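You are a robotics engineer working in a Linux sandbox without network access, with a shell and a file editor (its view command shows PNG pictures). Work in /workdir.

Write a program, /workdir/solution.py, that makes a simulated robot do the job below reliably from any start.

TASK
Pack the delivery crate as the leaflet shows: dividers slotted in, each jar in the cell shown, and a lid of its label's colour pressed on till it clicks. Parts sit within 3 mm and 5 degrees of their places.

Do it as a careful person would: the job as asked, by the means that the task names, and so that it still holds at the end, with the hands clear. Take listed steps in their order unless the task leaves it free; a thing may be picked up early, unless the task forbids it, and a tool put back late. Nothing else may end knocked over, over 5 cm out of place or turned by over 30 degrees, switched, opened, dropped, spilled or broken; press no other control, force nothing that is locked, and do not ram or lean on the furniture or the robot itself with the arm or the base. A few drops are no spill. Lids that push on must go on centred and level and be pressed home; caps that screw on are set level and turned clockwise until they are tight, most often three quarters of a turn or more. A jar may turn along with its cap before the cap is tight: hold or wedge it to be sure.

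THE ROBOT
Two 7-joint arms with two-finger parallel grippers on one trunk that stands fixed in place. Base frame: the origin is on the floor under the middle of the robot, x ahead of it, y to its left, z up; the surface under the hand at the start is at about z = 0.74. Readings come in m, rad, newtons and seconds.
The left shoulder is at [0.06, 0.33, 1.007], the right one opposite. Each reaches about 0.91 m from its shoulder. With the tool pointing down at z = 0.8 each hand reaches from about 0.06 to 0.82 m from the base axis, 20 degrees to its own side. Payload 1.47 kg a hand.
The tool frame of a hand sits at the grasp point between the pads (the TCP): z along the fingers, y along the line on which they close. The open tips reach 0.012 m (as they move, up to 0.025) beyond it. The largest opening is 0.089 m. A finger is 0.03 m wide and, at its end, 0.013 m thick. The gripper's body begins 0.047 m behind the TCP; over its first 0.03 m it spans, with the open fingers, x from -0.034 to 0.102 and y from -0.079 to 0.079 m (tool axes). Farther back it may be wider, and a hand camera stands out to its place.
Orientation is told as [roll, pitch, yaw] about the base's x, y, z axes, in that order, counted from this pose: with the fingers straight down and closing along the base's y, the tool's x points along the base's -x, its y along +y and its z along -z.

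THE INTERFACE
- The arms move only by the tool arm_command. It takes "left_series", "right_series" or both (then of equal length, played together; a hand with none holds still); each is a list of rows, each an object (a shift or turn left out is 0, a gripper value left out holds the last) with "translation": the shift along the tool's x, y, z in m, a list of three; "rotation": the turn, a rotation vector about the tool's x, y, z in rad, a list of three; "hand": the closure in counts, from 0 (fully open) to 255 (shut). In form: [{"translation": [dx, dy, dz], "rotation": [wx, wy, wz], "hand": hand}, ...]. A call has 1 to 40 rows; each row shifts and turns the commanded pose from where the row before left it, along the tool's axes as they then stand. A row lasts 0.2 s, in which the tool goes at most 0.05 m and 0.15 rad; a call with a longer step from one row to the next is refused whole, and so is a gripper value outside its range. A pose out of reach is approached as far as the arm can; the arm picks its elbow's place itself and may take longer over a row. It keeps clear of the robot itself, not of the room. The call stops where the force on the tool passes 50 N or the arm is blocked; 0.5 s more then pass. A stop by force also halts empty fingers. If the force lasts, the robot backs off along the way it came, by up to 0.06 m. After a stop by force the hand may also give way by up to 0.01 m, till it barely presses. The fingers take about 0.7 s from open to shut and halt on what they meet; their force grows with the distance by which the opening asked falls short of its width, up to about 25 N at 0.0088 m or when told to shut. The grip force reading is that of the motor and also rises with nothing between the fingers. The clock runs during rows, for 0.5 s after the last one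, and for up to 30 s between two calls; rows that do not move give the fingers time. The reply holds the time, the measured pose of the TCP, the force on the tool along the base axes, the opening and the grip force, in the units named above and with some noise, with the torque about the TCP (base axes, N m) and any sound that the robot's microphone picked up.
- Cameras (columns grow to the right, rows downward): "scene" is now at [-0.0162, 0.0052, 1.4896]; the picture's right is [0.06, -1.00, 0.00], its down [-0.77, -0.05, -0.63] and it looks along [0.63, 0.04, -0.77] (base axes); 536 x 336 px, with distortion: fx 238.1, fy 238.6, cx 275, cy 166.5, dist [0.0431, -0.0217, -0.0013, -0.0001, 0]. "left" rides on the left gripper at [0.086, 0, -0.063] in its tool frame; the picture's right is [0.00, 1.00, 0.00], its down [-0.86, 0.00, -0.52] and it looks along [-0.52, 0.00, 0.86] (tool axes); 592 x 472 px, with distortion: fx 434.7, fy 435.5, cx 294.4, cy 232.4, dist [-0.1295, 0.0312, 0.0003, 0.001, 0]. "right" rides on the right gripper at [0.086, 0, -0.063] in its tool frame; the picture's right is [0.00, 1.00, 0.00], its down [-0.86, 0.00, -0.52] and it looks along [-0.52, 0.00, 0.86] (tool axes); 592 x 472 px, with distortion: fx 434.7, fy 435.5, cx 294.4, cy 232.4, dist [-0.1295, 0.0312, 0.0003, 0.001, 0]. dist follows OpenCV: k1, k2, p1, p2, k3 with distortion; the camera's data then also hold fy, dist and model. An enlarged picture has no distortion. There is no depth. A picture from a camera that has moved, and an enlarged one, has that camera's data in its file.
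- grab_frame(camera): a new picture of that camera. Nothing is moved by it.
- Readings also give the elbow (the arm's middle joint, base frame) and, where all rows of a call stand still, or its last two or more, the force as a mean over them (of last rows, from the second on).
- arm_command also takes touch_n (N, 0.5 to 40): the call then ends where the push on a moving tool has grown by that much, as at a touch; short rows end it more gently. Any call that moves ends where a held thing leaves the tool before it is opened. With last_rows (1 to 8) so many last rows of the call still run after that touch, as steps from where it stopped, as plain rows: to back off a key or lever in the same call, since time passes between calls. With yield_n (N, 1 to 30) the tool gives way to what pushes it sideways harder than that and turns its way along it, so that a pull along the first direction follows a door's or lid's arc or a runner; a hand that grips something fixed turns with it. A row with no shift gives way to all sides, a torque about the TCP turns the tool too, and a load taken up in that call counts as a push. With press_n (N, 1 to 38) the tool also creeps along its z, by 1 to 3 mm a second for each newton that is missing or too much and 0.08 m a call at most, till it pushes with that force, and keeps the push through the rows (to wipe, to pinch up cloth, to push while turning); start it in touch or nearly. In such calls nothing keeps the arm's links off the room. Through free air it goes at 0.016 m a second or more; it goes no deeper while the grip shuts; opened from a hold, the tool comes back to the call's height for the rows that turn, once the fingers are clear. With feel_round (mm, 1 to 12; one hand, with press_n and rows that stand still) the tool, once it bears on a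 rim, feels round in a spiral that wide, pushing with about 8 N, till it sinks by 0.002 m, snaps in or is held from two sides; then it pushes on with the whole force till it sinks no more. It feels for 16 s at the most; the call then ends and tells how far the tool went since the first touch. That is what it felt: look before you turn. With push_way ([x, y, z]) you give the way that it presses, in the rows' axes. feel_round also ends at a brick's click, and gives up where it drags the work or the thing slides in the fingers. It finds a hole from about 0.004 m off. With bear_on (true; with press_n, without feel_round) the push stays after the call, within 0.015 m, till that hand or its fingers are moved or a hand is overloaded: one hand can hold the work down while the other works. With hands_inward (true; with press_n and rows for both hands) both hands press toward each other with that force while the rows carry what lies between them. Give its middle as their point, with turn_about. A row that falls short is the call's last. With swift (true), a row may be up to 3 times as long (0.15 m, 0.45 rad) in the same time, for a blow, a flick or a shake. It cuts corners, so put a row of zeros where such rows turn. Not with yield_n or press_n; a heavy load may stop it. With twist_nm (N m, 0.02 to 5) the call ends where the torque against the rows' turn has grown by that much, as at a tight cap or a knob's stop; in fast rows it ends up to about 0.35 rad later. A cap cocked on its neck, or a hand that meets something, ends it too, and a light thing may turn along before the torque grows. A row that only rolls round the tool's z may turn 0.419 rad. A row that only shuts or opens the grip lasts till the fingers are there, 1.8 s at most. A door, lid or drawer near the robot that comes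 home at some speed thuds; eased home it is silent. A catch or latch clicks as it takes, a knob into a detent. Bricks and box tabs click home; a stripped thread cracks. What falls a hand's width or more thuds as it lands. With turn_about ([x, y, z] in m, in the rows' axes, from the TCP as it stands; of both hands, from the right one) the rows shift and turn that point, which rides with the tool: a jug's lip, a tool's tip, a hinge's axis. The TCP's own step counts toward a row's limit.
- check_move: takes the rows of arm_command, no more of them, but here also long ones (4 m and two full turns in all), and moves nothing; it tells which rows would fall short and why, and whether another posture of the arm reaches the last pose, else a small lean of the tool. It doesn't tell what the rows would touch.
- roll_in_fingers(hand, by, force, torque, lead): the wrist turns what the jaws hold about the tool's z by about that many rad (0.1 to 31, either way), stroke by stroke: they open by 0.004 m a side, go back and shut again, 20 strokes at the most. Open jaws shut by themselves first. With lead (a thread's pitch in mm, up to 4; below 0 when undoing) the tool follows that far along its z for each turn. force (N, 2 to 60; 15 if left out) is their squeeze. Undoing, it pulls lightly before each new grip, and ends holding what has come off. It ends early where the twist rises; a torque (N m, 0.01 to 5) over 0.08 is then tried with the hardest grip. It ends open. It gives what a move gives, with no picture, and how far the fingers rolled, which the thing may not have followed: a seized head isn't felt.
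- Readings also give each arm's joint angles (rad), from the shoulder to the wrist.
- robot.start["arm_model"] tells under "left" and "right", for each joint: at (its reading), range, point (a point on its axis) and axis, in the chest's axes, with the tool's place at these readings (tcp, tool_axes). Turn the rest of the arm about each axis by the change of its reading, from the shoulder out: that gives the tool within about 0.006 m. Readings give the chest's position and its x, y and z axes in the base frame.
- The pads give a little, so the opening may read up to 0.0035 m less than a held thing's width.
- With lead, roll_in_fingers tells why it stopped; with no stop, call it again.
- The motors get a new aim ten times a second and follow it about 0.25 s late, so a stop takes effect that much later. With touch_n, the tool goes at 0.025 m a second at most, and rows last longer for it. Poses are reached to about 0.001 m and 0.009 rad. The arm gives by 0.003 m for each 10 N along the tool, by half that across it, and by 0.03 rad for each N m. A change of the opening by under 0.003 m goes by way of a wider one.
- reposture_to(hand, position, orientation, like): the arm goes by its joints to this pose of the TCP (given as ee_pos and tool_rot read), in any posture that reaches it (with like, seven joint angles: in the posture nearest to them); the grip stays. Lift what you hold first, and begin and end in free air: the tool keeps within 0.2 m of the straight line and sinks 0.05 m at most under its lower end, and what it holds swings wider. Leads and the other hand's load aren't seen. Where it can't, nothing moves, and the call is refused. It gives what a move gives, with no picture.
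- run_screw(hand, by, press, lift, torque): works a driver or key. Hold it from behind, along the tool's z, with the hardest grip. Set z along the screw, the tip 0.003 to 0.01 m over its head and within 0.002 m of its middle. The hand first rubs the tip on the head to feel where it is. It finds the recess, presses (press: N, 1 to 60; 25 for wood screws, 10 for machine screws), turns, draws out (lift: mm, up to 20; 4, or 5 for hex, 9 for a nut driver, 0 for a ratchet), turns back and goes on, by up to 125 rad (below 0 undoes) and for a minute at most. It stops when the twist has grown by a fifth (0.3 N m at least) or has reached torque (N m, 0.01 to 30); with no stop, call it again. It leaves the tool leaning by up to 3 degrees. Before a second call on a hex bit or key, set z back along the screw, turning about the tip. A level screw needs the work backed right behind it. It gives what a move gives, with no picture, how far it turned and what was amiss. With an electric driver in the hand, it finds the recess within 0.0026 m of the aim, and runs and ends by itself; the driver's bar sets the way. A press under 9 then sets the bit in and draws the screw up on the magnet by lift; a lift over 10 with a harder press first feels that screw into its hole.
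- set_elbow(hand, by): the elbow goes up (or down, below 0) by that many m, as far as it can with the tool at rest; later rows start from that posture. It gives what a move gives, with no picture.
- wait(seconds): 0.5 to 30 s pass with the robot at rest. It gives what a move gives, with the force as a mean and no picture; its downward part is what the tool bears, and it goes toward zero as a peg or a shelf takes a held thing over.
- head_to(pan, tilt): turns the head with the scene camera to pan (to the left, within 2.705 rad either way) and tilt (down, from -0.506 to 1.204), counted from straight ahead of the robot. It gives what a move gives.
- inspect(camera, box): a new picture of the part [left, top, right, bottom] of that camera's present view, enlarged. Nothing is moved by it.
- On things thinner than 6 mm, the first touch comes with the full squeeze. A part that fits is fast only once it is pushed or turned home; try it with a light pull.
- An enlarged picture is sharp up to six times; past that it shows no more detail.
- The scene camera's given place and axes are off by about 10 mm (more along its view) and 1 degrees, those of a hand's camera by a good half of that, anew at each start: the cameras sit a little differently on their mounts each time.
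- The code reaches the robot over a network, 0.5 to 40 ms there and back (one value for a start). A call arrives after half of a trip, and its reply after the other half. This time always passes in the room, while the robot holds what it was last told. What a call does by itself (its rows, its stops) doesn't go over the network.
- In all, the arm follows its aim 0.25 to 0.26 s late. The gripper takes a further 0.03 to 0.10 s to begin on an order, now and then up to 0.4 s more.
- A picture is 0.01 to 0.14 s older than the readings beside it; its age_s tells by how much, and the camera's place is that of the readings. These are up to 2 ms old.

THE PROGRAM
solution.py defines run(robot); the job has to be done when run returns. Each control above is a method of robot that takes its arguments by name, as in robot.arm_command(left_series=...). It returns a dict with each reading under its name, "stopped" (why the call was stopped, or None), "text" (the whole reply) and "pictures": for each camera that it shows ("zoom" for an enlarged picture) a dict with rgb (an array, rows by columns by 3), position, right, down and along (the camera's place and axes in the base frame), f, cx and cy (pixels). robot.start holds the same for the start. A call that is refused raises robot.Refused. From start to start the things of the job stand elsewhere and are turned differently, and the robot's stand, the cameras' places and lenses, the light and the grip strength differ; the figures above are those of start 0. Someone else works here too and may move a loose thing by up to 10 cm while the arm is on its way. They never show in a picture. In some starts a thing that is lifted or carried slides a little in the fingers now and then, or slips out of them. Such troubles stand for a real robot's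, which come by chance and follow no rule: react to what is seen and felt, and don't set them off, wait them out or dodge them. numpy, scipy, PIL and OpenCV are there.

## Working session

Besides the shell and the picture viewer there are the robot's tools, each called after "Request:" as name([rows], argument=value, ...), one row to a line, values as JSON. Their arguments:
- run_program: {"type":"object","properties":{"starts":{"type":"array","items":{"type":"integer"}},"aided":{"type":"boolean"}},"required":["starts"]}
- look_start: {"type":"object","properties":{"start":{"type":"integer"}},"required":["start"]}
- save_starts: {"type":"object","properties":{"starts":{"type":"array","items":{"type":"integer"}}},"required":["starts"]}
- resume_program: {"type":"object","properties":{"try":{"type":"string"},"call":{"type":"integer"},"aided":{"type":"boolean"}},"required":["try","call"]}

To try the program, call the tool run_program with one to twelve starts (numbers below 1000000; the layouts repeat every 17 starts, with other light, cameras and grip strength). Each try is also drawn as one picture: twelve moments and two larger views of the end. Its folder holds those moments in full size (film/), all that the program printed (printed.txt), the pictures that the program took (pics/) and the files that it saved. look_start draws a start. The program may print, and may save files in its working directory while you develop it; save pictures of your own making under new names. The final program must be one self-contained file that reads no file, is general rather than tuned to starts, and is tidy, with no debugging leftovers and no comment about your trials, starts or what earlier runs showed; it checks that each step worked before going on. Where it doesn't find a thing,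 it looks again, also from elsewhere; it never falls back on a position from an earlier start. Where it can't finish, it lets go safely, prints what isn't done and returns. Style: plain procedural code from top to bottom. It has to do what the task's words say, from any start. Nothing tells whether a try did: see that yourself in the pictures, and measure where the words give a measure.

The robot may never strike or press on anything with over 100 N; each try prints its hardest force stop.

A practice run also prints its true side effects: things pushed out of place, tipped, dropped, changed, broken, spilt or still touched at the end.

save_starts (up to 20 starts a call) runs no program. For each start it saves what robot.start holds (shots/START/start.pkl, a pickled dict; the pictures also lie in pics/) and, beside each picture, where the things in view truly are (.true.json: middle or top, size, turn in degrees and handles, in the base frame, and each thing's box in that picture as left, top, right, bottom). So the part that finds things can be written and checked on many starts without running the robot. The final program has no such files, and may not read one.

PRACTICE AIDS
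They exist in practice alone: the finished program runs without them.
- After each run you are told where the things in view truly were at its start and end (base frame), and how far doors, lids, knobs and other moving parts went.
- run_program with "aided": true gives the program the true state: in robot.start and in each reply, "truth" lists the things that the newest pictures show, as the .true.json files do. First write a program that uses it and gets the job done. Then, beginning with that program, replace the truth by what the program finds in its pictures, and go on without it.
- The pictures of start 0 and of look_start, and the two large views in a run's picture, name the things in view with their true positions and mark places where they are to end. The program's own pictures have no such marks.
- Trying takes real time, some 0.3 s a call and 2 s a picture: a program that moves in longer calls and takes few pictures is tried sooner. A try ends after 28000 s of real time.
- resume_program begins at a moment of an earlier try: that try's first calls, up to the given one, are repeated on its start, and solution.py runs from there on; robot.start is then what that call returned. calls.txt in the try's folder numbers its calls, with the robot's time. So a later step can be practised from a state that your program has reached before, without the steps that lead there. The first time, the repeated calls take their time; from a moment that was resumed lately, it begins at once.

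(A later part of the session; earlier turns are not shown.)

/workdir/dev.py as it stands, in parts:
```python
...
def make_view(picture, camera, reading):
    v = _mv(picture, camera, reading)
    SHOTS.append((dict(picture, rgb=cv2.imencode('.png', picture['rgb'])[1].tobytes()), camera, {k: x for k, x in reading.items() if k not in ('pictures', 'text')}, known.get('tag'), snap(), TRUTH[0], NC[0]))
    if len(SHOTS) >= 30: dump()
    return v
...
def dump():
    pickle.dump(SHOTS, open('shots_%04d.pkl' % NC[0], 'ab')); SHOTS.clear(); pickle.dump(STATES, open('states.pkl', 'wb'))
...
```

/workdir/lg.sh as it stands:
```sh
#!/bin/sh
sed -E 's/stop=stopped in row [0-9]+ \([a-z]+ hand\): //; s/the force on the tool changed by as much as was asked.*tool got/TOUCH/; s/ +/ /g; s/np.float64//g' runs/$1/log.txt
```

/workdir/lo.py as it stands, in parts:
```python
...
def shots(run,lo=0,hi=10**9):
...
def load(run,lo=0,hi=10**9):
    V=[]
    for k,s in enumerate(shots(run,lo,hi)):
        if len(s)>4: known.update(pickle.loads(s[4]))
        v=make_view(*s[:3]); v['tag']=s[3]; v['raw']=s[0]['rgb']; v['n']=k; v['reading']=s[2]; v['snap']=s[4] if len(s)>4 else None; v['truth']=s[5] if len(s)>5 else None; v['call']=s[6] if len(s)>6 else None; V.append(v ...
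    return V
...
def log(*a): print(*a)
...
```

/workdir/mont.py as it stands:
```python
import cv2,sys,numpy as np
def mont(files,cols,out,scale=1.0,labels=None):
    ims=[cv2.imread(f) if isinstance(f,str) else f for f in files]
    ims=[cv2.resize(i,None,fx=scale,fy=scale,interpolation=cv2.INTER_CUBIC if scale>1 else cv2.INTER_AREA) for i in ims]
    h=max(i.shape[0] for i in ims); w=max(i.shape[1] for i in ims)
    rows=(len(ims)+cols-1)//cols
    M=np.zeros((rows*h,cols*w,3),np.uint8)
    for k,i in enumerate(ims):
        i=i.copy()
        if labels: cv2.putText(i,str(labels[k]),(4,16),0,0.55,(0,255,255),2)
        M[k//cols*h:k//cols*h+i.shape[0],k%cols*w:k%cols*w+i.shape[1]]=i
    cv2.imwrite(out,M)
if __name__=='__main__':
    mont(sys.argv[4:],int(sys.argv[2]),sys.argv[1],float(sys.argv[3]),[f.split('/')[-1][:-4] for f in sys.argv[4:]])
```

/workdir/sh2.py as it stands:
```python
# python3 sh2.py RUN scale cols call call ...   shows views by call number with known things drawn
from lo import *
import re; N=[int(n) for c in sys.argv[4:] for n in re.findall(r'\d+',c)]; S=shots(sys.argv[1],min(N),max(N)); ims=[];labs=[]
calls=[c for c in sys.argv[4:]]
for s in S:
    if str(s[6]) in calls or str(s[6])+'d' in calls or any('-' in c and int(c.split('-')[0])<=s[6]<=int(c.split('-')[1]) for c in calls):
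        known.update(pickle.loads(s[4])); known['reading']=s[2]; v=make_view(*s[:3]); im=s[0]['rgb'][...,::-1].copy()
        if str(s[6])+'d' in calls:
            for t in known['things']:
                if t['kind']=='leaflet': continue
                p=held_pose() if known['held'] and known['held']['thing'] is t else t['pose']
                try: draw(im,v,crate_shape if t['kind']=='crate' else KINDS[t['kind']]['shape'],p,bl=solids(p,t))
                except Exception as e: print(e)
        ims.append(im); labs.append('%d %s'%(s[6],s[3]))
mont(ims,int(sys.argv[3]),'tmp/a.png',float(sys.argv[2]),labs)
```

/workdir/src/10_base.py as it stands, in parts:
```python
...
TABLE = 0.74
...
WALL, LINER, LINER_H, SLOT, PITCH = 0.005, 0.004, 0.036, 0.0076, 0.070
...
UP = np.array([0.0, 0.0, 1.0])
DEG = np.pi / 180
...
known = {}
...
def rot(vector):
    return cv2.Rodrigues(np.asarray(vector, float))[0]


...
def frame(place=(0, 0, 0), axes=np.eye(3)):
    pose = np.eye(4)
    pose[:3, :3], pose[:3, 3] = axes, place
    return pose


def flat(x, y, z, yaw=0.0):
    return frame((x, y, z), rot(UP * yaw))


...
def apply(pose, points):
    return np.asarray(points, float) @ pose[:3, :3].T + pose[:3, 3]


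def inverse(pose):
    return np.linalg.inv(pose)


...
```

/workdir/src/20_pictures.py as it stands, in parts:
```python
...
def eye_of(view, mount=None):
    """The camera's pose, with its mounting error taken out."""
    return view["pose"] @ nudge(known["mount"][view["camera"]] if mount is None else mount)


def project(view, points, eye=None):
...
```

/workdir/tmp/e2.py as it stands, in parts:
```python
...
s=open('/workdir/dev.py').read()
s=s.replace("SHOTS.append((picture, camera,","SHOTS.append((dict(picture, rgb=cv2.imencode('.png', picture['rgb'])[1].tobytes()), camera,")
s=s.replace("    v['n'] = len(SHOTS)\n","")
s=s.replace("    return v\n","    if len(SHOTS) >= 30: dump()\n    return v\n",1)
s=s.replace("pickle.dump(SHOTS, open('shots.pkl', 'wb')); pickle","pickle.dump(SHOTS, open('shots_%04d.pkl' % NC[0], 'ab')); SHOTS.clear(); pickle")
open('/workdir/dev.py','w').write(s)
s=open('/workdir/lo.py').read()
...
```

View /workdir/tmp/a.png

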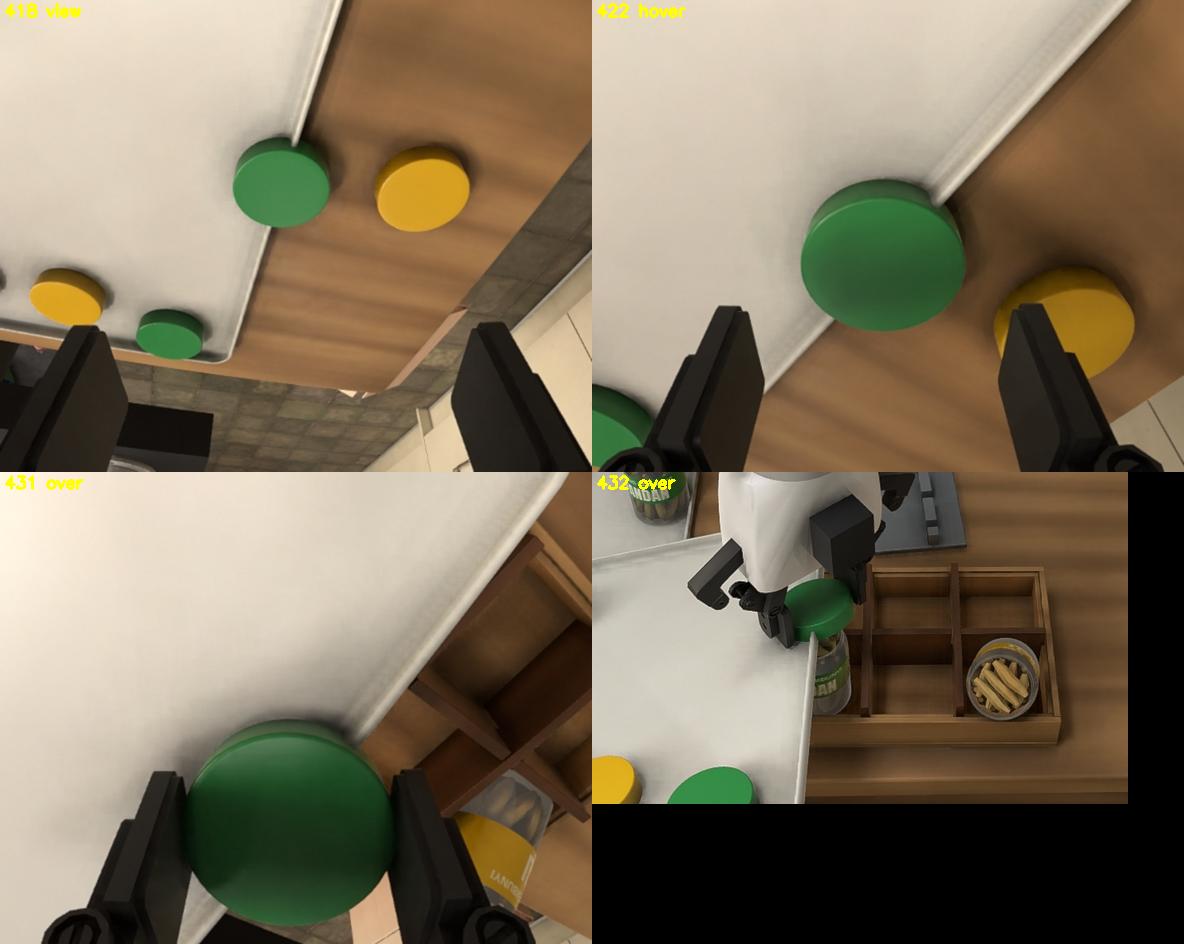

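```bash
cd /workdir && grep layout runs/016_start14/log.txt; ./lg.sh 017_start107 | grep -vE "found|short|tray" | awk '$1>395' | cut -c1-200 | head -70
```

```text
   0.0 #0 layout 14 /workdir/runs/016_start14
 400.8 #193 crate [-0.2 -0.13 -0.04] [0.92 0.97]
 402.8 #195 try 0.0 0 [-0.36 0.2 44.65 0.18 0.02 -0.04]
 406.0 #197 at 0.038 [ 0.24 -0.8 37.95] False 0.02 F=[0.05, -0.08, -0.08] T=[0.01, 0.0
 410.4 #199 at 0.024 [-0.06 -0.4 23.55] False 0.01 F=[-0.05, 0.03, -0.44] T=[0.01, 0.0
 413.9 #201 at 0.016 [ 0.14 -0.5 16.25] False 0.01 F=[0.11, -0.06, -0.05] T=[0.0, 0.01
 417.9 #203 at 0.005 [-0.26 -0.2 5.15] False -0.02 F=[0.05, 0.0, -0.34] T=[-0.02, -0.0
 420.2 #204 floor [ 0.14 -0.9 0.05] True
 427.8 #210 crate [0.12 0.05 0.08] [0.92 0.95]
 433.2 #212 thing jar [-1.65 -2.51 1.64 -0. -0. 0. ] [0.97] z 743.6
 433.2 #212 grasp jar blue left [643.35 347.49 813.74] lean 0 yaw 135 room 8.0
 440.2 #216 thing jar [ 0.8 -0.76 1.63 -0. -0. 0. ] [1.] z 745.3
 447.4 #220 shut [ 0.11 -0.64 -0.32] stop=None F=[-0.03, -0.18, 0.15] T=[0.0, -0.03, 0.04] w=51.6 g=21 
 450.5 #221 SLIP jar [643.85 347.42 850.46 0.05 0.2 -0.1 ] the held thing left the tool; the commanded pose is now the measured one F=[0.3, 0.2, 0.1] T=[0.0, 0.0, 0.0] w=0.0 g=12 
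 450.5 #221 TROUBLE it slipped out of the fingers stopped in row 10 (left hand): the held thing left the tool; the commanded pose is now the measured one 
 455.1 #224 crate [-0.23 0.12 -0.07] [0.95]
 532.7 #248 crate [-0.01 0. -0.01] [0.95]
 608.6 #271 crate [0. 0. 0.] [0.95]
 696.4 #294 crate [-0.09 0. -0. ] [0.95]
 771.8 #319 crate [0.1 0. 0. ] [0.95]
 847.5 #342 crate [-0.09 -0.01 -0. ] [0.95]
```

```bash
cd /workdir && ./lg.sh 017_start107 | grep -vE "short|tray" | awk '$1>450 && $1<700' | grep -vE "found lid" | cut -c1-200 | head -60;  ./lg.sh 017_start107 | grep -E "TROUBLE"; python3 sh2.py 017_start107 0.6 3 222-247
```

```text
 450.5 #221 SLIP jar [643.85 347.42 850.46 0.05 0.2 -0.1 ] the held thing left the tool; the commanded pose is now the measured one F=[0.3, 0.2, 0.1] T=[0.0, 0.0, 0.0] w=0.0 g=12 
 450.5 #221 TROUBLE it slipped out of the fingers stopped in row 10 (left hand): the held thing left the tool; the commanded pose is now the measured one 
 455.1 #224 crate [-0.23 0.12 -0.07] [0.95]
 477.5 #237 found jar red 0.78 [684. 563.] 0
 477.5 #237 found jar green 0.70 [459. 464.] 0
 477.5 #237 found jar red 0.70 [519. 365.] 1
 477.5 #237 found jar yellow 0.67 [816. 326.] 0
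 477.5 #237 found jar yellow 0.64 [594. 452.] 1
 477.5 #237 found jar green 0.60 [768. 140.] 1
 477.5 #237 found jar blue 0.55 [636. 341.] 1
 477.5 #237 found jar yellow 0.54 [ 699. -106.] 2
 477.5 #237 found jar green 0.40 [ 510. -430.] 2
 477.5 #237 found jar yellow 0.39 [ 561. -244.] 2
 520.8 #246 TROUBLE the jar is not to be found None 
 532.7 #248 crate [-0.01 0. -0.01] [0.95]
 556.2 #260 found jar green 0.75 [456. 464.] 0
 556.2 #260 found jar red 0.71 [684. 563.] 0
 556.2 #260 found jar red 0.70 [522. 365.] 1
 556.2 #260 found jar yellow 0.67 [816. 326.] 0
 556.2 #260 found jar yellow 0.64 [594. 452.] 1
 556.2 #260 found jar green 0.61 [768. 140.] 1
 556.2 #260 found jar blue 0.54 [636. 341.] 1
 556.2 #260 found jar yellow 0.55 [ 699. -106.] 2
 556.2 #260 found jar yellow 0.40 [ 561. -244.] 2
 597.4 #269 TROUBLE the jar is not to be found None 
 608.6 #271 crate [0. 0. 0.] [0.95]
 641.4 #283 found jar green 0.75 [768. 143.] 0
 641.4 #283 found jar green 0.71 [459. 464.] 1
 641.4 #283 found jar red 0.71 [684. 563.] 0
 641.4 #283 found jar red 0.69 [522. 365.] 1
 641.4 #283 found jar yellow 0.67 [816. 326.] 0
 641.4 #283 found jar yellow 0.65 [594. 452.] 1
 641.4 #283 found jar blue 0.56 [636. 341.] 1
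 641.4 #283 found jar yellow 0.58 [ 699. -106.] 2
 641.4 #283 found jar yellow 0.43 [651. -10.] 2
 641.4 #283 found jar green 0.43 [ 522. -139.] 2
 641.4 #283 found jar yellow 0.40 [ 561. -244.] 2
 641.4 #283 found jar blue 0.37 [549. 260.] 2
 641.4 #283 found jar red 0.37 [741. -73.] 2
 641.4 #283 found jar yellow 0.37 [ 435. -151.] 2
 641.4 #283 found jar yellow 0.36 [ 759. -145.] 2
 684.6 #292 TROUBLE the jar is not to be found None 
 696.4 #294 crate [-0.09 0. -0. ] [0.95]
 450.5 #221 TROUBLE it slipped out of the fingers stopped in row 10 (left hand): the held thing left the tool; the commanded pose is now the measured one 
 520.8 #246 TROUBLE the jar is not to be found None 
 597.4 #269 TROUBLE the jar is not to be found None 
 684.6 #292 TROUBLE the jar is not to be found None 
 760.6 #317 TROUBLE the jar is not to be found None 
 838.6 #340 TROUBLE the jar is not to be found None 
 919.2 #361 TROUBLE the jar is not to be found None 
```

View /workdir/tmp/a.png

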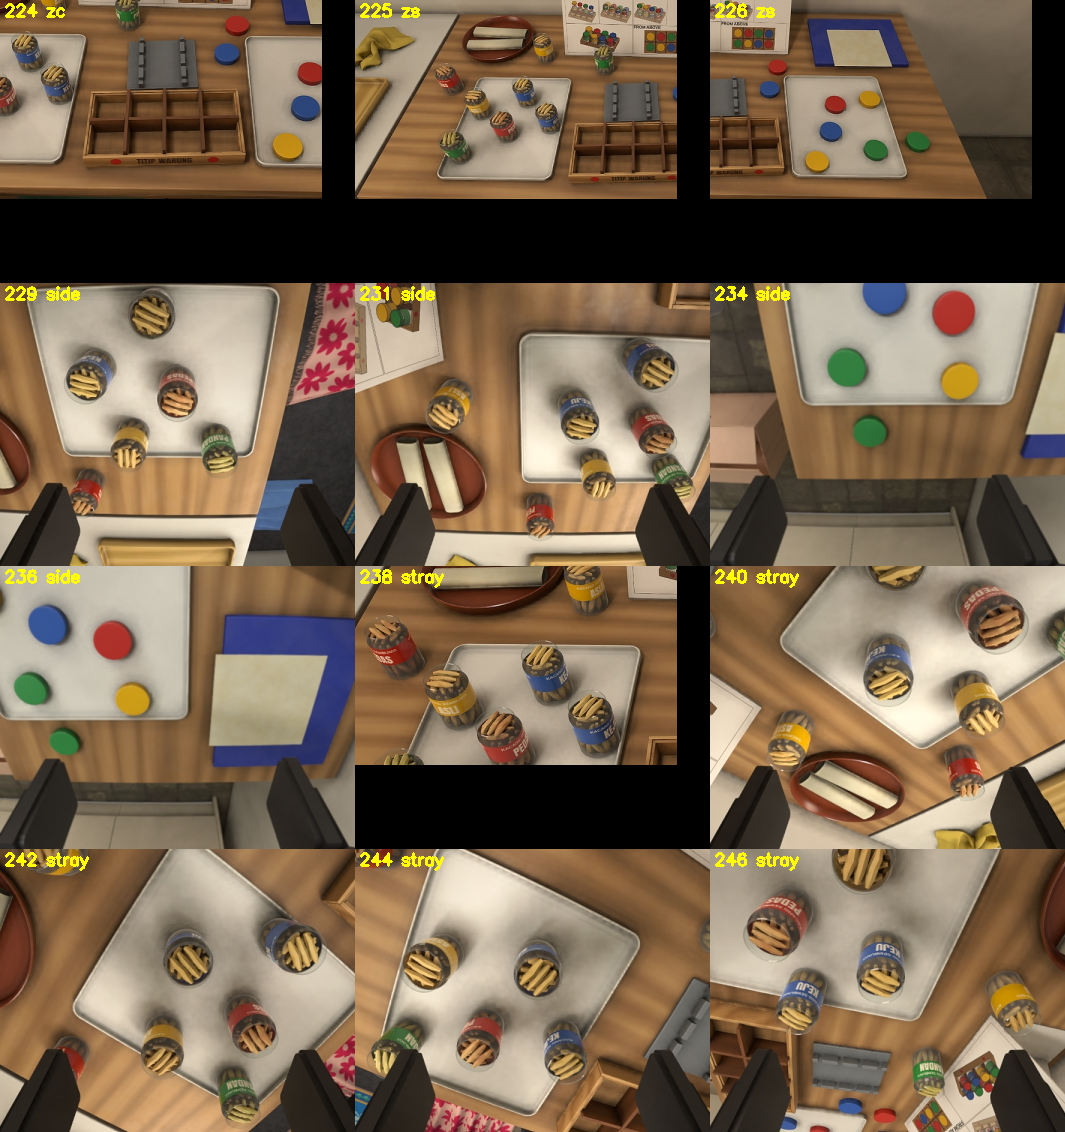

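```bash
cd /workdir && ./lg.sh 017_start107 | grep -E "stray|found jar blue" | cut -c1-200 | head -20; echo; ./lg.sh 017_start113 | grep -vE "found|short| tray" | awk '$1>1000' | cut -c1-170 | grep -E "PLACED|TROUBLE|SLIP|press|held|thing|crate|grasp" | tail -75
```

```text
 114.1 #45 found jar blue 0.55 [645. 350.] 0
 477.5 #237 found jar blue 0.55 [636. 341.] 1
 477.5 #237 stray places jar [ 784. -251.] [541. 267.] [541. 267.] [340. 605.] [563. 254.] [ 756. -268.] [ 792. -470.] [644. 347.]
 520.8 #246 stray jar [634.96 337.97 743.84 -0.44 1.16 48.79] [0.96 0.95 0.84 0.33 0.17] -0.02
 520.8 #246 stray jar [636.31 339.33 834.82 163.53 74.16 -1.77] [0.96 0.95 0.84 0.33 0.17] -0.34
 556.2 #260 found jar blue 0.54 [636. 341.] 1
 556.2 #260 stray places jar [ 784. -251.] [541. 267.] [541. 267.] [361. 610.] [644. 347.]
 597.4 #269 stray jar [636. 338.72 743.19 -0.78 0.87 86.74] [0.91 1. 1. 1. 0.58] -0.55
 597.4 #269 stray jar [636.14 340.39 834.18 130.33 123.13 -1.23] [0.91 1. 1. 1. 0.58] -0.55
 641.4 #283 found jar blue 0.56 [636. 341.] 1
 641.4 #283 found jar blue 0.37 [549. 260.] 2
 641.4 #283 stray places jar [ 784. -251.] [541. 266.] [541. 267.] [ 780. -204.] [ 780. -262.] [342. 182.] [541. 267.]
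 684.6 #292 stray jar [517.36 127.98 822.82 -81.26 -6.03 151.49] [0. 0.29 0. 0.28 0.42] -0.04
 684.6 #292 stray jar [441.56 128.35 873.18 9.77 123.29 4.91] [0. 0.29 0. 0.28 0.42] -0.03
 720.4 #308 found jar blue 0.55 [636. 341.] 1
 720.4 #308 stray places jar [ 784. -251.] [540. 267.] [541. 267.] [340. 606.] [563. 253.] [ 757. -266.] [ 792. -470.] [342. 182.]
 760.6 #317 stray jar [ 253.69 715.57 825.72 -107.03 -90.08 14.65] [0.07 0.09 0.11 0.12 0. ] -0.03
 760.6 #317 stray jar [203.95 748.7 757.11 42.69 12.44 76.48] [0.13 0.09 0.11 0.12 0. ] -0.01
 797.6 #333 found jar blue 0.56 [636. 341.] 1
 797.6 #333 stray places jar [ 784. -251.] [541. 266.] [541. 267.] [340. 606.]

1346.2 #584 thing jar [-0.31 0.16 -0.57 0. -0. -0. ] [1.] z 740.9
1360.4 #592 held [-0.17 0.26 0.27 0.16 0.15 0. ] [0. 0.91]
1360.4 #592 crate [ 0.2 -0.11 -0.16] [0.74 0.8 ]
1383.0 #605 crate [-0.09 -0.07 0.04] [0.86 0.76]
1383.0 #605 thing jar [-0.23 0.1 0.01 -0. -0. 0. ] [0.65 1. ] z 748.0
1383.0 #605 PLACED jar yellow [-0.27 -0.13 0.1 -0. -0. ] 0.3 0.0
1388.9 #607 thing jar [-2.05 -0.18 1.77 -0. -0. 0. ] [1.] z 743.8
1388.9 #607 grasp jar green left [654.95 349.82 813.87] lean 0 yaw 135 room 8.0
1396.7 #611 thing jar [ 0.04 -0.41 1.57 -0. -0. 0. ] [1.] z 745.3
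1409.2 #619 held [-0.08 0.02 -0.59 0.02 0.01 0. ] [0.42 0.93]
1409.2 #619 crate [-0.04 0. 0.06] [0.84 0.98]
1430.8 #632 crate [ 0.01 -0.06 -0.06] [0.88 0.75]
1430.8 #632 thing jar [-0.31 0.48 0. -0. 0. 0. ] [0.65 0.75] z 748.0
1430.8 #632 PLACED jar green [-0.53 0.31 0.1 -0. 0. ] 0.6 0.0
1444.1 #637 thing lid [-3.68 2.65 0.99 -0.14 0.34 0. ] [0.89] z 743.0
1470.9 #647 thing lid [-1.32 -0.2 -0.52 0.98 -0.95 -0. ] [0.91] z 742.5
1470.9 #647 grasp lid green right [ 439.55 -340.1 765.97] lean 0 yaw -180 room 7.2
1479.5 #651 thing lid [ 1.08 -0.17 1.08 0.07 0.95 0.01] [0.86] z 743.6
1493.7 #659 held [0.72 0.08 1.68 0. 0.89 0. ] [0.95]
1493.7 #659 crate [-0.03 0.74 0.1 ] [0.7 0.83]
1506.4 #666 press [0. 0.] [-0.24 0.17 0.98 -0.09 0.34 -0.07] w=54.8 g=28 {'heard': 'snap'}
1508.0 #667 press 12 [0.26 0.57 0.88] [0.02, 0.05, 0.0] w=54.8 g=28 
1515.1 #673 crate [ 0.05 -0.14 0.04] [0.82 0.86]
1515.1 #673 thing lid [-0.32 -0.26 0.02 0. 0. 0. ] [0.83 0.9 ] z 815.0
1515.1 #673 PLACED lid green [-0.84 0.15 0.11 -0. 0. ] 0.9 0.0
1523.5 #675 thing lid [-6.09 1.56 -0.58 0.62 -0.93 0. ] [0.91] z 741.4
1523.5 #675 grasp lid yellow right [ 548.91 -350.44 764.92] lean 0 yaw -113 room 8.0
1532.2 #679 thing lid [ 0.62 1.77 2.31 -0.53 -0.43 -0.01] [0.89] z 743.7
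1549.0 #689 held [ 0.17 0.62 0.65 -0.66 0.29 -0. ] [0.86]
1549.0 #689 crate [-0.04 -0.41 -0.07] [0.3 0.86]
1559.8 #693 press [0. 0.] [ 0.21 0.49 0.55 0.02 0. -0.14] w=54.9 g=27 {'heard': 'snap'}
1561.3 #694 press 12 [0.41 0.79 0.35] 0.03, 0.0, -0.02] w=54.9 g=28 
1568.7 #700 crate [-0.05 0.12 0.05] [0.84 0.87]
1568.7 #700 thing lid [-0.46 -0.91 0.05 -0. 0. -0. ] [0.87 0.84] z 815.0
1568.7 #700 PLACED lid yellow [-0.16 -0.18 0.14 -0. 0. ] 0.3 0.0
1581.2 #702 thing lid [1.21 2.72 0.47 1.33 0.04 0. ] [0.86] z 742.5
1581.2 #702 grasp lid blue right [ 553.21 -172.28 765.97] lean 0 yaw -255 room 8.0
1591.6 #706 thing lid [ 0.36 -1.46 1.41 0.26 -0.11 -0. ] [0.83] z 743.9
1604.5 #714 held [-0.15 -0.07 1.18 1.12 0.32 0. ] [0.89]
1604.5 #714 crate [ 0.01 -0.04 -0.02] [0.51 0.92]
1613.3 #718 press [0. 0.] [ 0.13 -0. 12.11 0.17 0.19 -0.05] 01, -0.03, -0.03] w=54.9 g=27 
1617.0 #721 press [0. 0.] [-0.07 0.1 11.81 0.17 0.19 -0.05] 0.01, 0.0, -0.01] w=54.9 g=28 
1618.1 #722 TROUBLE the lid catches on the jar's rim None 
1623.2 #725 crate [-0.02 0.18 0.06] [0.85]
1628.7 #728 crate [ 0.09 -0.32 -0.01] [0.92 1. ]
1628.7 #728 thing jar [ 1. -1.3 -0. 0. -0. -0. ] [0.29 0. ] z 748.0
1628.7 #728 TROUBLE the jar is not where it was None 
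1634.2 #730 crate [-0.1 0.28 0.01] [0.84]
1639.6 #733 crate [-0.28 -0.18 -0. ] [0.92 0.97]
1639.6 #733 thing jar [ 1.23 -0.89 -0. 0. -0. -0. ] [0.29 0. ] z 748.0
1639.6 #733 TROUBLE the jar is not where it was None 
1645.0 #735 crate [ 0.27 0.2 -0. ] [0.84]
1653.2 #740 crate [-0.17 -0.26 0.03] [0.94 0.86]
1653.2 #740 thing jar [ 1.21 -1.07 0. 0. -0. 0. ] [0.29 0. ] z 748.0
1653.2 #740 TROUBLE the jar is not where it was None 
1661.4 #744 crate [ 0.18 0.26 -0.03] [0.86]
1666.8 #747 crate [-0.32 -0.18 0.06] [0.87 0.83]
1666.8 #747 thing jar [ 1.3 -0.85 -0. 0. -0. -0. ] [0.29 0. ] z 748.0
1666.8 #747 TROUBLE the jar is not where it was None 
1672.3 #749 crate [ 0.31 0.17 -0.05] [0.85]
1679.0 #753 crate [-0.21 -0.33 0.02] [0.91 0.86]
1679.0 #753 thing jar [ 1.18 -0.97 0. 0. -0. 0. ] [0.3 0. ] z 748.0
1679.0 #753 TROUBLE the jar is not where it was None 
1684.5 #755 crate [ 0.22 0.32 -0.02] [0.85]
1690.0 #758 crate [-0.23 -0.35 0.01] [0.93 0.84]
1690.0 #758 thing jar [ 1.22 -1.02 0. 0. 0. 0. ] [0.3 0. ] z 748.0
1699.2 #762 held [ 0.33 -0.37 -0.27 0.02 0.01 -0. ] [0.93]
1699.2 #762 crate [ 0.29 0.22 -0.08] [0.43 0.92]
1707.8 #766 press [0. 0.] [ 0.09 0.32 11.69 0.18 0.05 -0.06] .02, -0.01, 0.02] w=54.3 g=27 
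1711.5 #769 press [0. 0.] [-0.31 0.32 11.69 0.18 0.05 -0.06] [0.04, 0.02, 0.0] w=54.3 g=26 
1715.3 #772 press [0. 0.] [ 0.79 0.02 11.59 0.18 0.05 -0.06] -0.01, 0.0, 0.05] w=54.3 g=28 
1719.2 #775 press [-0. 0.] [-0.61 0.12 11.69 0.18 0.05 -0.06] -0.01, 0.0, 0.01] w=54.3 g=27 
1723.0 #778 press [0. 0.] [ 0.29 1.32 11.69 0.18 0.05 -0.06] [0.0, 0.01, 0.01] w=54.3 g=27 
1726.8 #781 press [ 0. -0.] [-0.11 -0.88 11.69 0.18 0.05 -0.06] .01, 0.04, -0.02] w=54.3 g=27 
1728.0 #782 TROUBLE the lid catches on the jar's rim None 
```

```bash
cd /workdir && ./lg.sh 017_start113 | grep -vE "found|short| tray" | awk '$1>1090 && $1<1335' | cut -c1-190 | tail -48; cat > ev.py <<'E'
# python3 ev.py RUNPREFIX : true misplacement of every packed part at the last aided picture
exec(open("lo.py").read())
for run in sorted(glob.glob('runs/'+sys.argv[1]+'*')):
    run=run[5:]; fs=sorted(glob.glob(f'runs/{run}/shots_*.pkl')); S=shots(run,int(fs[-2][-8:-4]) if len(fs)>1 else 0)
    T=[s[5] for s in S if s[5] is not None and s[1]=='scene'][-1]; T=T['things'] if isinstance(T,dict) else T
    c=[t for t in T if 'crate' in t['name']]
    if not c: print(run,'no crate'); continue
    C=flat(*c[0]['centre'][:2],TABLE,c[0]['yaw']*DEG); out={}
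    for t in T:
        p=apply(inverse(C),t['centre'])
        if abs(p[0])>.15 or abs(p[1])>.08 or t is c[0]: continue
        if 'divider' in t['name']: g=np.array([round(p[0]/PITCH)*PITCH,0]); k='D'
        else: g=(np.floor(p[:2]/PITCH)+.5)*PITCH; k='L' if 'lid' in t['name'] else 'J'
        out.setdefault(k,[]).append(np.linalg.norm(p[:2]-g)*1e3)
    print(run,{k:np.round(v,1).tolist() for k,v in out.items()})
E
python3 ev.py 017
```

```text
1095.0 #496 shut [-0.34 0.4 0.18] stop=None F=[-0.36, 0.04, 0.1] T=[0.11, 0.0, 0.19] w=52.2 g=28 
1110.2 #503 held [ 2.1 -0.02 0.79 -0. -1.25 -0. ] [0.84 0.96]
1110.2 #503 crate [-0. -0.13 -0.03] [0.91 0.77]
1124.4 #507 down [ 0.06 0.04 -3.96 -0.02 -0.01 -0.12] False True ool got F=[1.1, -0.2, 0.3] T=[0.04, -0.02, 0.0] w=52.2 g=28 
1131.8 #513 crate [-0.03 0.04 0.04] [0.9 0.88]
1131.8 #513 thing jar [ 1.74 -1.35 0. -0. -0. -0. ] [0.31 0.29] z 748.0
1131.8 #513 PLACED jar blue [ 1.31 1.83 0.1 -0. -0. ] 2.3 0.0
1131.8 #513 grasp jar blue left [450.16 -0.96 818.1 ] lean 0 yaw 134 room 5.8
1149.3 #518 thing jar [-0.31 0.25 -0. 0. 0. -0. ] [0.26] z 748.0
1149.3 #518 TROUBLE the jar is not where it was None snap
1155.4 #521 crate [ 0. 0.08 -0.02] [0.88]
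1217.4 #539 crate [-0.21 -0.17 -0.07] [0.69 0.87]
1217.4 #539 thing jar [ 0.15 -0.22 -0.01 -0. 0. -0. ] [0.24 0.24] z 748.0
1217.4 #539 TROUBLE the jar is not where it was None snap
1223.0 #541 crate [0.21 0.18 0.08] [0.88]
1292.7 #558 crate [-0.12 -0.06 -0.11] [0.73 0.98]
1292.7 #558 moved [-4.45 -8.02 0. -0. 0. 0. ] [0.31 0.37] [0.23 0.17]
1292.7 #558 thing jar [-4.58 -8.62 -0. -0. 0. -0. ] [0.31 0.37] z 748.0
1292.7 #558 PLACED jar blue [ 9.98 -2.64 0.1 -0. -0. ] 10.3 0.0
1292.7 #558 grasp jar blue left [445.38 -9.46 818.1 ] lean 0 yaw 52 room 4.5
1312.6 #565 moved [-2.15 3.78 -0. 0. -0. -0. ] [0.33] [0.21]
1312.6 #565 thing jar [-1.15 4.62 -0. 0. -0. -0. ] [0.33] z 748.0
1320.0 #569 shut [-0.48 0.26 0.9 ] stop=None F=[-0.03, 0.08, -0.04] T=[0.04, 0.0, 0.02] w=51.1 g=28 
1324.2 #572 down [ 0.06 -0.09 0.19 0.07 0.09 0. ] False True l got F=[-0.6, -0.1, 0.4] T=[0.03, 0.03, -0.01] w=51.1 g=27 
1331.5 #578 crate [ 0.02 -0.11 0.1 ] [0.78 0.91]
1331.5 #578 thing jar [-0.5 0.02 0. 0. 0. 0. ] [0.31 0. ] z 748.0
1331.5 #578 PLACED jar blue [-0.01 -0.56 0.1 -0. 0. ] 0.6 0.0
017_start102 {'D': [0.0, 0.0, 1.0, 1.0], 'J': [2.2, 0.0, 0.0, 1.4, 0.0, 1.0, 1.4, 1.0], 'L': [2.2, 1.0, 0.0]}
017_start103 {'D': [1.0, 1.4, 1.4, 1.0], 'J': [1.4, 2.2, 1.0, 1.0, 1.0, 1.0, 0.0, 2.0], 'L': [1.0, 2.0, 1.0]}
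017_start104 {'D': [1.0, 1.0, 1.4, 1.3], 'J': [2.9, 0.7, 1.0, 0.9, 0.6, 1.7, 1.7, 1.7], 'L': [2.9, 1.7, 1.0]}
017_start105 {'D': [1.0, 1.6, 1.0, 1.1], 'J': [1.8, 1.1, 1.4, 1.5, 1.2, 0.3, 0.8, 1.1], 'L': [1.8, 1.1, 1.4]}
017_start107 {'D': [0.0, 0.6, 0.0, 0.4]}
017_start109 {'D': [0.0, 0.7, 1.0, 0.3], 'J': [1.4, 2.0, 0.7, 1.4, 1.4, 0.5, 0.5, 2.0], 'L': [1.4, 2.0, 0.7]}
017_start111 {'D': [0.0, 1.4, 0.0, 1.0], 'J': [1.4, 0.0, 0.0, 0.0, 1.0, 1.0, 0.0, 0.0], 'L': [1.4, 0.0, 0.0]}
017_start113 {'D': [0.0, 0.2, 1.0, 1.2], 'J': [0.6, 0.7, 1.5, 1.0, 0.4, 0.4, 7.1, 0.4], 'L': [0.4, 0.7, 1.5]}
017_start114 {'D': [0.0, 1.0, 1.0, 1.3], 'J': [0.7, 1.7, 0.7, 0.6, 1.2, 1.6, 0.6, 0.9]}
017_start115 {'D': [1.0, 1.6, 1.0, 0.4], 'J': [0.9, 0.8, 0.5, 1.8, 0.3, 0.8, 0.8, 0.7], 'L': [0.9, 0.7, 0.5]}
017_start116 {'D': [1.4, 0.3, 1.0, 1.1], 'J': [12.5, 7.7]}
017_start117 {'D': [0.0, 0.2, 1.0, 1.0], 'J': [0.7, 1.7, 1.9, 0.7, 0.6, 0.9, 1.4, 0.9], 'L': [0.7, 0.9, 0.6]}
```

```bash
cd /workdir && ./lg.sh 017_start113 | grep -vE "found|short| tray" | awk '$1>1060 && $1<1096' | cut -c1-190; python3 sh2.py 017_start113 0.8 3 512 513 518 538 557 577 727 728 502
```

```text
1061.3 #484 shut [-0.11 -0.2 -0.47] stop=None F=[-0.18, -0.29, -0.07] T=[0.0, -0.03, 0.01] w=51.2 g=28 
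1063.9 #485 meet left [ 520.6 13.18 940.44 102.22 -104.74 43.55] [518.69 -22.94 970.96 -95.67 101.71 42.41]
1081.3 #491 held [-1.08 0.08 -0.95 -0.19 1.59 -0. ] [0.86 0.6 ]
1095.0 #496 shut [-0.34 0.4 0.18] stop=None F=[-0.36, 0.04, 0.1] T=[0.11, 0.0, 0.19] w=52.2 g=28 
```

View /workdir/tmp/a.png

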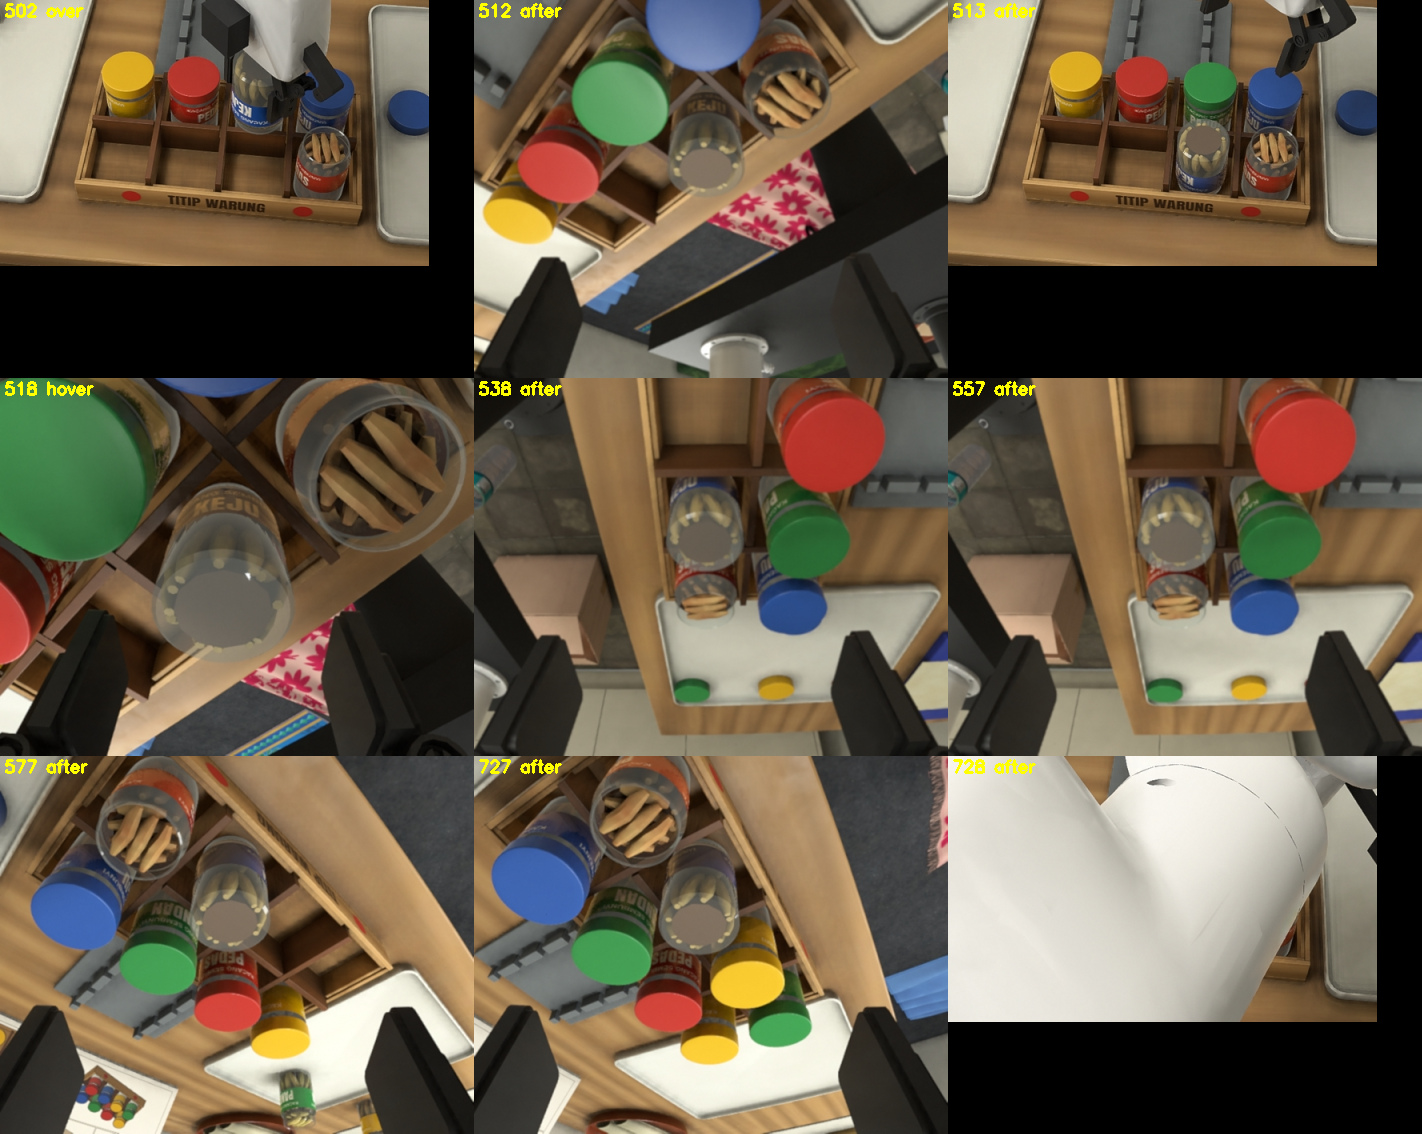

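```bash
cd /workdir && ./lg.sh 017_start113 | grep -vE "found|short|[0-9] tray" | awk '$1>940 && $1<1064' | cut -c1-190; grep -h "stray jar" runs/01[67]*/log.txt | cut -c1-150 | head -60
```

```text
 943.2 #439 crate [ 0.19 -0.06 -0.05] [0.88 0.88]
 943.2 #439 thing jar [-1.15 1.59 0.05 -0. -0. 0. ] [0.74 0.95] z 748.1
 943.2 #439 PLACED jar red [-0.89 -0.46 0.15 -0. -0. ] 1.0 0.0
 949.7 #441 thing jar [-1.29 -0.29 1.51 -0. -0. 0. ] [0.97] z 743.5
 949.7 #441 grasp jar blue left [547.71 352.71 813.61] lean 0 yaw 135 room 8.0
 957.1 #445 thing jar [ 0.49 -0.62 1.76 -0. -0. 0. ] [0.99] z 745.3
 964.5 #449 shut [ 0.05 -0.03 0.39] stop=None F=[-0.43, 0.03, 1.58] T=[-0.01, 0.02, 0.02] w=50.9 g=28 
 967.7 #450 SLIP jar [547.6 351.59 849.27 -0.09 0.25 -0.09] the held thing left the tool; the commanded pose is now the measured one F=[1.0, 0.6, 0.2] T=[-0.01, -0.01, 0.01] w=0.0 g=22 
 967.7 #450 TROUBLE it slipped out of the fingers stopped in row 10 (left hand): the held thing left the tool; the commanded pose is now the measured one snap
 972.0 #453 crate [-0.19 0.13 0.02] [0.87]
 997.0 #468 stray places jar [ 803. -250.] [487. 325.] [486. 326.] [474. 317.] [348. 610.] [470. 311.] [ 756. -266.] [ 790. -471.] [548. 352.]
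1040.2 #477 stray jar [ 515.57 339.32 770.73 113.41 19.41 -110.17] [0.99 0.99 0.97 0.96 0.89] 0.31
1040.2 #477 stray jar [432.77 301.58 769.85 -22.93 86.82 15.3 ] [0.99 0.99 0.97 0.96 0.89] 0.32
1040.2 #477 grasp jar blue left [453.67 311.11 772.37] lean 1 yaw 205 room 8.0
1061.3 #484 shut [-0.11 -0.2 -0.47] stop=None F=[-0.18, -0.29, -0.07] T=[0.0, -0.03, 0.01] w=51.2 g=28 
1063.9 #485 meet left [ 520.6 13.18 940.44 102.22 -104.74 43.55] [518.69 -22.94 970.96 -95.67 101.71 42.41]
 415.8 #151   stray jar [608.29 352.06 743.79  -0.     0.16  59.96] [1.   0.95 0.97 0.86 0.72] 0.26
 415.8 #151   stray jar [608.5  352.19 834.79 155.91  89.94  -0.24] [1.   0.95 0.97 0.86 0.72] 0.02
 364.4 #137   stray jar [ 265.51  718.19  806.48 -153.43   -4.09   53.21] [0.   0.11 0.14 0.11 0.  ] -0.04
 364.4 #137   stray jar [209.83 742.65 738.79  17.89  37.94   2.92] [0.   0.11 0.14 0.11 0.  ] -0.03
 440.0 #162   stray jar [ 255.51  725.61  804.24 -158.78  -12.88   37.28] [0.16 0.15 0.16 0.2  0.  ] -0.05
 440.0 #162   stray jar [214.13 747.36 726.22  16.61  26.11   9.03] [0.16 0.15 0.19 0.14 0.  ] -0.02
 524.0 #182   stray jar [ 829.05 -291.02  761.81  -54.43   75.4    45.19] [0.11 0.06 0.03] 0.01
 524.0 #182   stray jar [ 867.82 -208.7   762.14   89.3    49.41  -82.45] [0.11 0.06 0.03] -0.00
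 374.5 #149   stray jar [678.18 487.   766.29  87.87 -24.51 -27.52] [0.68 0.9  0.97 0.94 0.86] 0.33
 374.5 #149   stray jar [628.4  410.82 766.2  -86.62  27.44 -24.43] [0.68 0.89 0.97 0.94 0.86] 0.46
 429.7 #171   stray jar [682.59 486.5  766.64  78.39 -48.2  -29.89] [0.81 0.82 0.93 0.97 0.89] 0.30
 429.7 #171   stray jar [612.12 428.93 765.63 -88.02  30.6  -49.35] [0.81 0.82 0.93 0.97 0.89] 0.36
 482.2 #191   stray jar [676.93 498.97 767.05  13.24 -91.75  34.02] [0.8  0.74 0.96 1.   0.93] 0.30
 482.2 #191   stray jar [ 598.2   453.35  765.66 -110.17  -44.24 -119.31] [0.8  0.74 0.96 1.   0.93] 0.37
 259.4 #96   stray jar [ 575.16  264.94  743.9    -0.16    0.92 -103.86] [0.91 0.78 0.8  0.95 0.96] 0.21
 259.4 #96   stray jar [ 576.12  264.08  834.89  110.9  -141.6    -1.26] [0.91 0.78 0.8  0.95 0.96] -0.05
 662.0 #272   stray jar [564.74 132.05 830.98 -50.3  155.48  46.14] [0.99 0.94 0.99 0.99 1.  ] 0.21
 662.0 #272   stray jar [ 564.97  181.75  754.75   13.55   41.27 -139.05] [0.99 0.94 0.99 0.99 1.  ] 0.52
1028.4 #483   stray jar [ 692.96  187.86  834.76   -7.14 -179.62   -0.16] [0.75 0.97 0.99 0.99 1.  ] 0.00
1028.4 #483   stray jar [692.59 188.04 743.76   0.36  -0.16 175.44] [0.75 0.97 0.99 0.99 1.  ] 0.17
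 520.8 #246   stray jar [634.96 337.97 743.84  -0.44   1.16  48.79] [0.96 0.95 0.84 0.33 0.17] -0.02
 520.8 #246   stray jar [636.31 339.33 834.82 163.53  74.16  -1.77] [0.96 0.95 0.84 0.33 0.17] -0.34
 597.4 #269   stray jar [636.   338.72 743.19  -0.78   0.87  86.74] [0.91 1.   1.   1.   0.58] -0.55
 597.4 #269   stray jar [636.14 340.39 834.18 130.33 123.13  -1.23] [0.91 1.   1.   1.   0.58] -0.55
 684.6 #292   stray jar [517.36 127.98 822.82 -81.26  -6.03 151.49] [0.   0.29 0.   0.28 0.42] -0.04
 684.6 #292   stray jar [441.56 128.35 873.18   9.77 123.29   4.91] [0.   0.29 0.   0.28 0.42] -0.03
 760.6 #317   stray jar [ 253.69  715.57  825.72 -107.03  -90.08   14.65] [0.07 0.09 0.11 0.12 0.  ] -0.03
 760.6 #317   stray jar [203.95 748.7  757.11  42.69  12.44  76.48] [0.13 0.09 0.11 0.12 0.  ] -0.01
 838.6 #340   stray jar [ 861.68 -292.58  755.05  -48.21   77.64   93.93] [0.03 0.17 0.5  0.03] 0.07
 838.6 #340   stray jar [ 862.59 -203.32  772.74   61.95   97.53  -80.61] [0.03 0.17 0.5  0.03] 0.07
 919.2 #361   stray jar [ 799.22 -296.    762.28  -88.33   -0.59  -36.59] [0.04 0.09 0.11] 0.05
 919.2 #361   stray jar [ 833.98 -212.1   768.01   86.24  -36.4     0.59] [0.04 0.09 0.11] 0.05
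 689.2 #314   stray jar [ 567.27  209.68  744.05   -0.33   -0.4  -178.59] [0.96 0.88 0.97 0.89 0.82] 0.19
 689.2 #314   stray jar [ 567.59  210.1   835.05    2.21 -179.78    0.4 ] [0.96 0.88 0.97 0.89 0.82] 0.02
 791.3 #351   stray jar [568.15 211.79 743.82   0.17  -0.18  38.63] [0.96 0.62 0.86 0.95 1.  ] 0.20
 791.3 #351   stray jar [ 567.97  211.45  834.82 -169.71  -59.49   -0.28] [0.96 0.62 0.86 0.95 1.  ] 0.00
 510.3 #236   stray jar [ 555.33  417.33  834.8  -133.89  120.11    0.99] [0.96 0.93 0.82 0.86 0.95] -0.03
 510.3 #236   stray jar [554.73 418.15 743.8    0.14   0.69 -83.79] [0.96 0.93 0.82 0.86 0.95] 0.18
1040.2 #477   stray jar [ 515.57  339.32  770.73  113.41   19.41 -110.17] [0.99 0.99 0.97 0.96 0.89] 0.31
1040.2 #477   stray jar [432.77 301.58 769.85 -22.93  86.82  15.3 ] [0.99 0.99 0.97 0.96 0.89] 0.32
 537.9 #244   stray jar [662.19 175.51 743.22   0.     0.26   5.57] [1.   0.66 0.9  0.81 0.93] 0.05
 537.9 #244   stray jar [ 662.59  175.52  834.22 -179.78   -8.75    0.4 ] [1.   0.66 0.9  0.81 0.93] -0.10
 493.0 #231   stray jar [ 651.58  308.6   834.37    9.71 -179.39    0.09] [0.9  0.99 0.97 0.93 1.  ] 0.02
 493.0 #231   stray jar [ 651.04  308.48  743.37   -0.52   -0.09 -173.8 ] [0.9  0.99 0.97 0.93 1.  ] 0.18
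 763.8 #359   stray jar [ 590.29  214.1   834.64 -178.3   -19.84    0.19] [0.79 0.84 0.7  0.93 0.99] 0.02
 763.8 #359   stray jar [590.   215.03 743.64   0.6    0.12  12.7 ] [0.79 0.84 0.7  0.93 0.99] 0.21
```

```bash
cd /workdir && cat > t41.py <<'E'
exec(open("lo.py").read())
import re
# collect the stray-jar cases: views, poses
C=[]
for run,call in (('017_start113',477),('016_start2',149),('016_start2',171),('016_start2',191),('016_start1',272),('016_start0',151),('017_start116',231),('017_start116',359),('017_start107',246),('017_start115',244)):
    L=[l for l in open(f'runs/{run}/log.txt') if f'#{call} ' in l and 'stray jar' in l]
    if not L: print('none',run,call); continue
    S=[s for s in shots(run,call-14,call) if s[3]=='stray']
    P=[]
    for l in L:
        x=np.array(re.search(r'\[(.*?)\]',l).group(1).split(),float); P.append(frame(x[:3]/1e3,rot(x[3:]*DEG)))
    C.append((run,call,S,P))
pickle.dump(C,open('tmp/jars.pkl','wb'))
E
grep -l "stray jar" runs/01[67]*/log.txt | while read f; do echo $f $(grep "stray jar" $f | awk '{print $2}' | uniq); done
```

```text
runs/016_start1/log.txt #151
runs/016_start11/log.txt #137 #162 #182
runs/016_start12/log.txt #149 #171 #191
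runs/016_start6/log.txt #96
runs/016_start8/log.txt #272
runs/017_start103/log.txt #483
runs/017_start107/log.txt #246 #269 #292 #317 #340 #361
runs/017_start111/log.txt #314 #351
runs/017_start113/log.txt #236 #477
runs/017_start114/log.txt #244
runs/017_start116/log.txt #231 #359
```

```bash
cd /workdir && sed -i "s/for run,call in .*/for run,call in (('017_start113',477),('016_start12',149),('016_start12',171),('016_start12',191),('016_start8',272),('016_start1',151),('016_start6',96),('017_start116',231),('017_start116',359),('017_start107',269),('017_start103',483),('017_start114',244),('017_start111',314),('017_start113',236)):/" t41.py && python3 t41.py && cat > t42.py <<'E'
exec(open("lo.py").read())
C=pickle.load(open('tmp/jars.pkl','rb')); ims=[];labs=[]
for run,call,S,P in C[:5]+[C[9],C[11]]:
    for s in S[:5]:
        known.update(pickle.loads(s[4])); v=make_view(*s[:3]); c=project(v,apply(P[0],UP*.0455)); 
        r=int(.062*v['focal'][0]/np.linalg.norm(eye_of(v)[:3,3]-P[0][:3,3]))
        im=cv2.getRectSubPix(s[0]['rgb'],(2*r,2*r),tuple(c))[...,::-1]; ims.append(cv2.resize(im,(200,200),interpolation=cv2.INTER_CUBIC)); labs.append('%s %d'%(run[-8:],call))
    for _ in range(5-len(S)): ims.append(np.zeros((200,200,3),np.uint8)); labs.append('')
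mont(ims,5,'tmp/a.png',1,labs)
E
python3 t42.py
```

```text
(no output)
```

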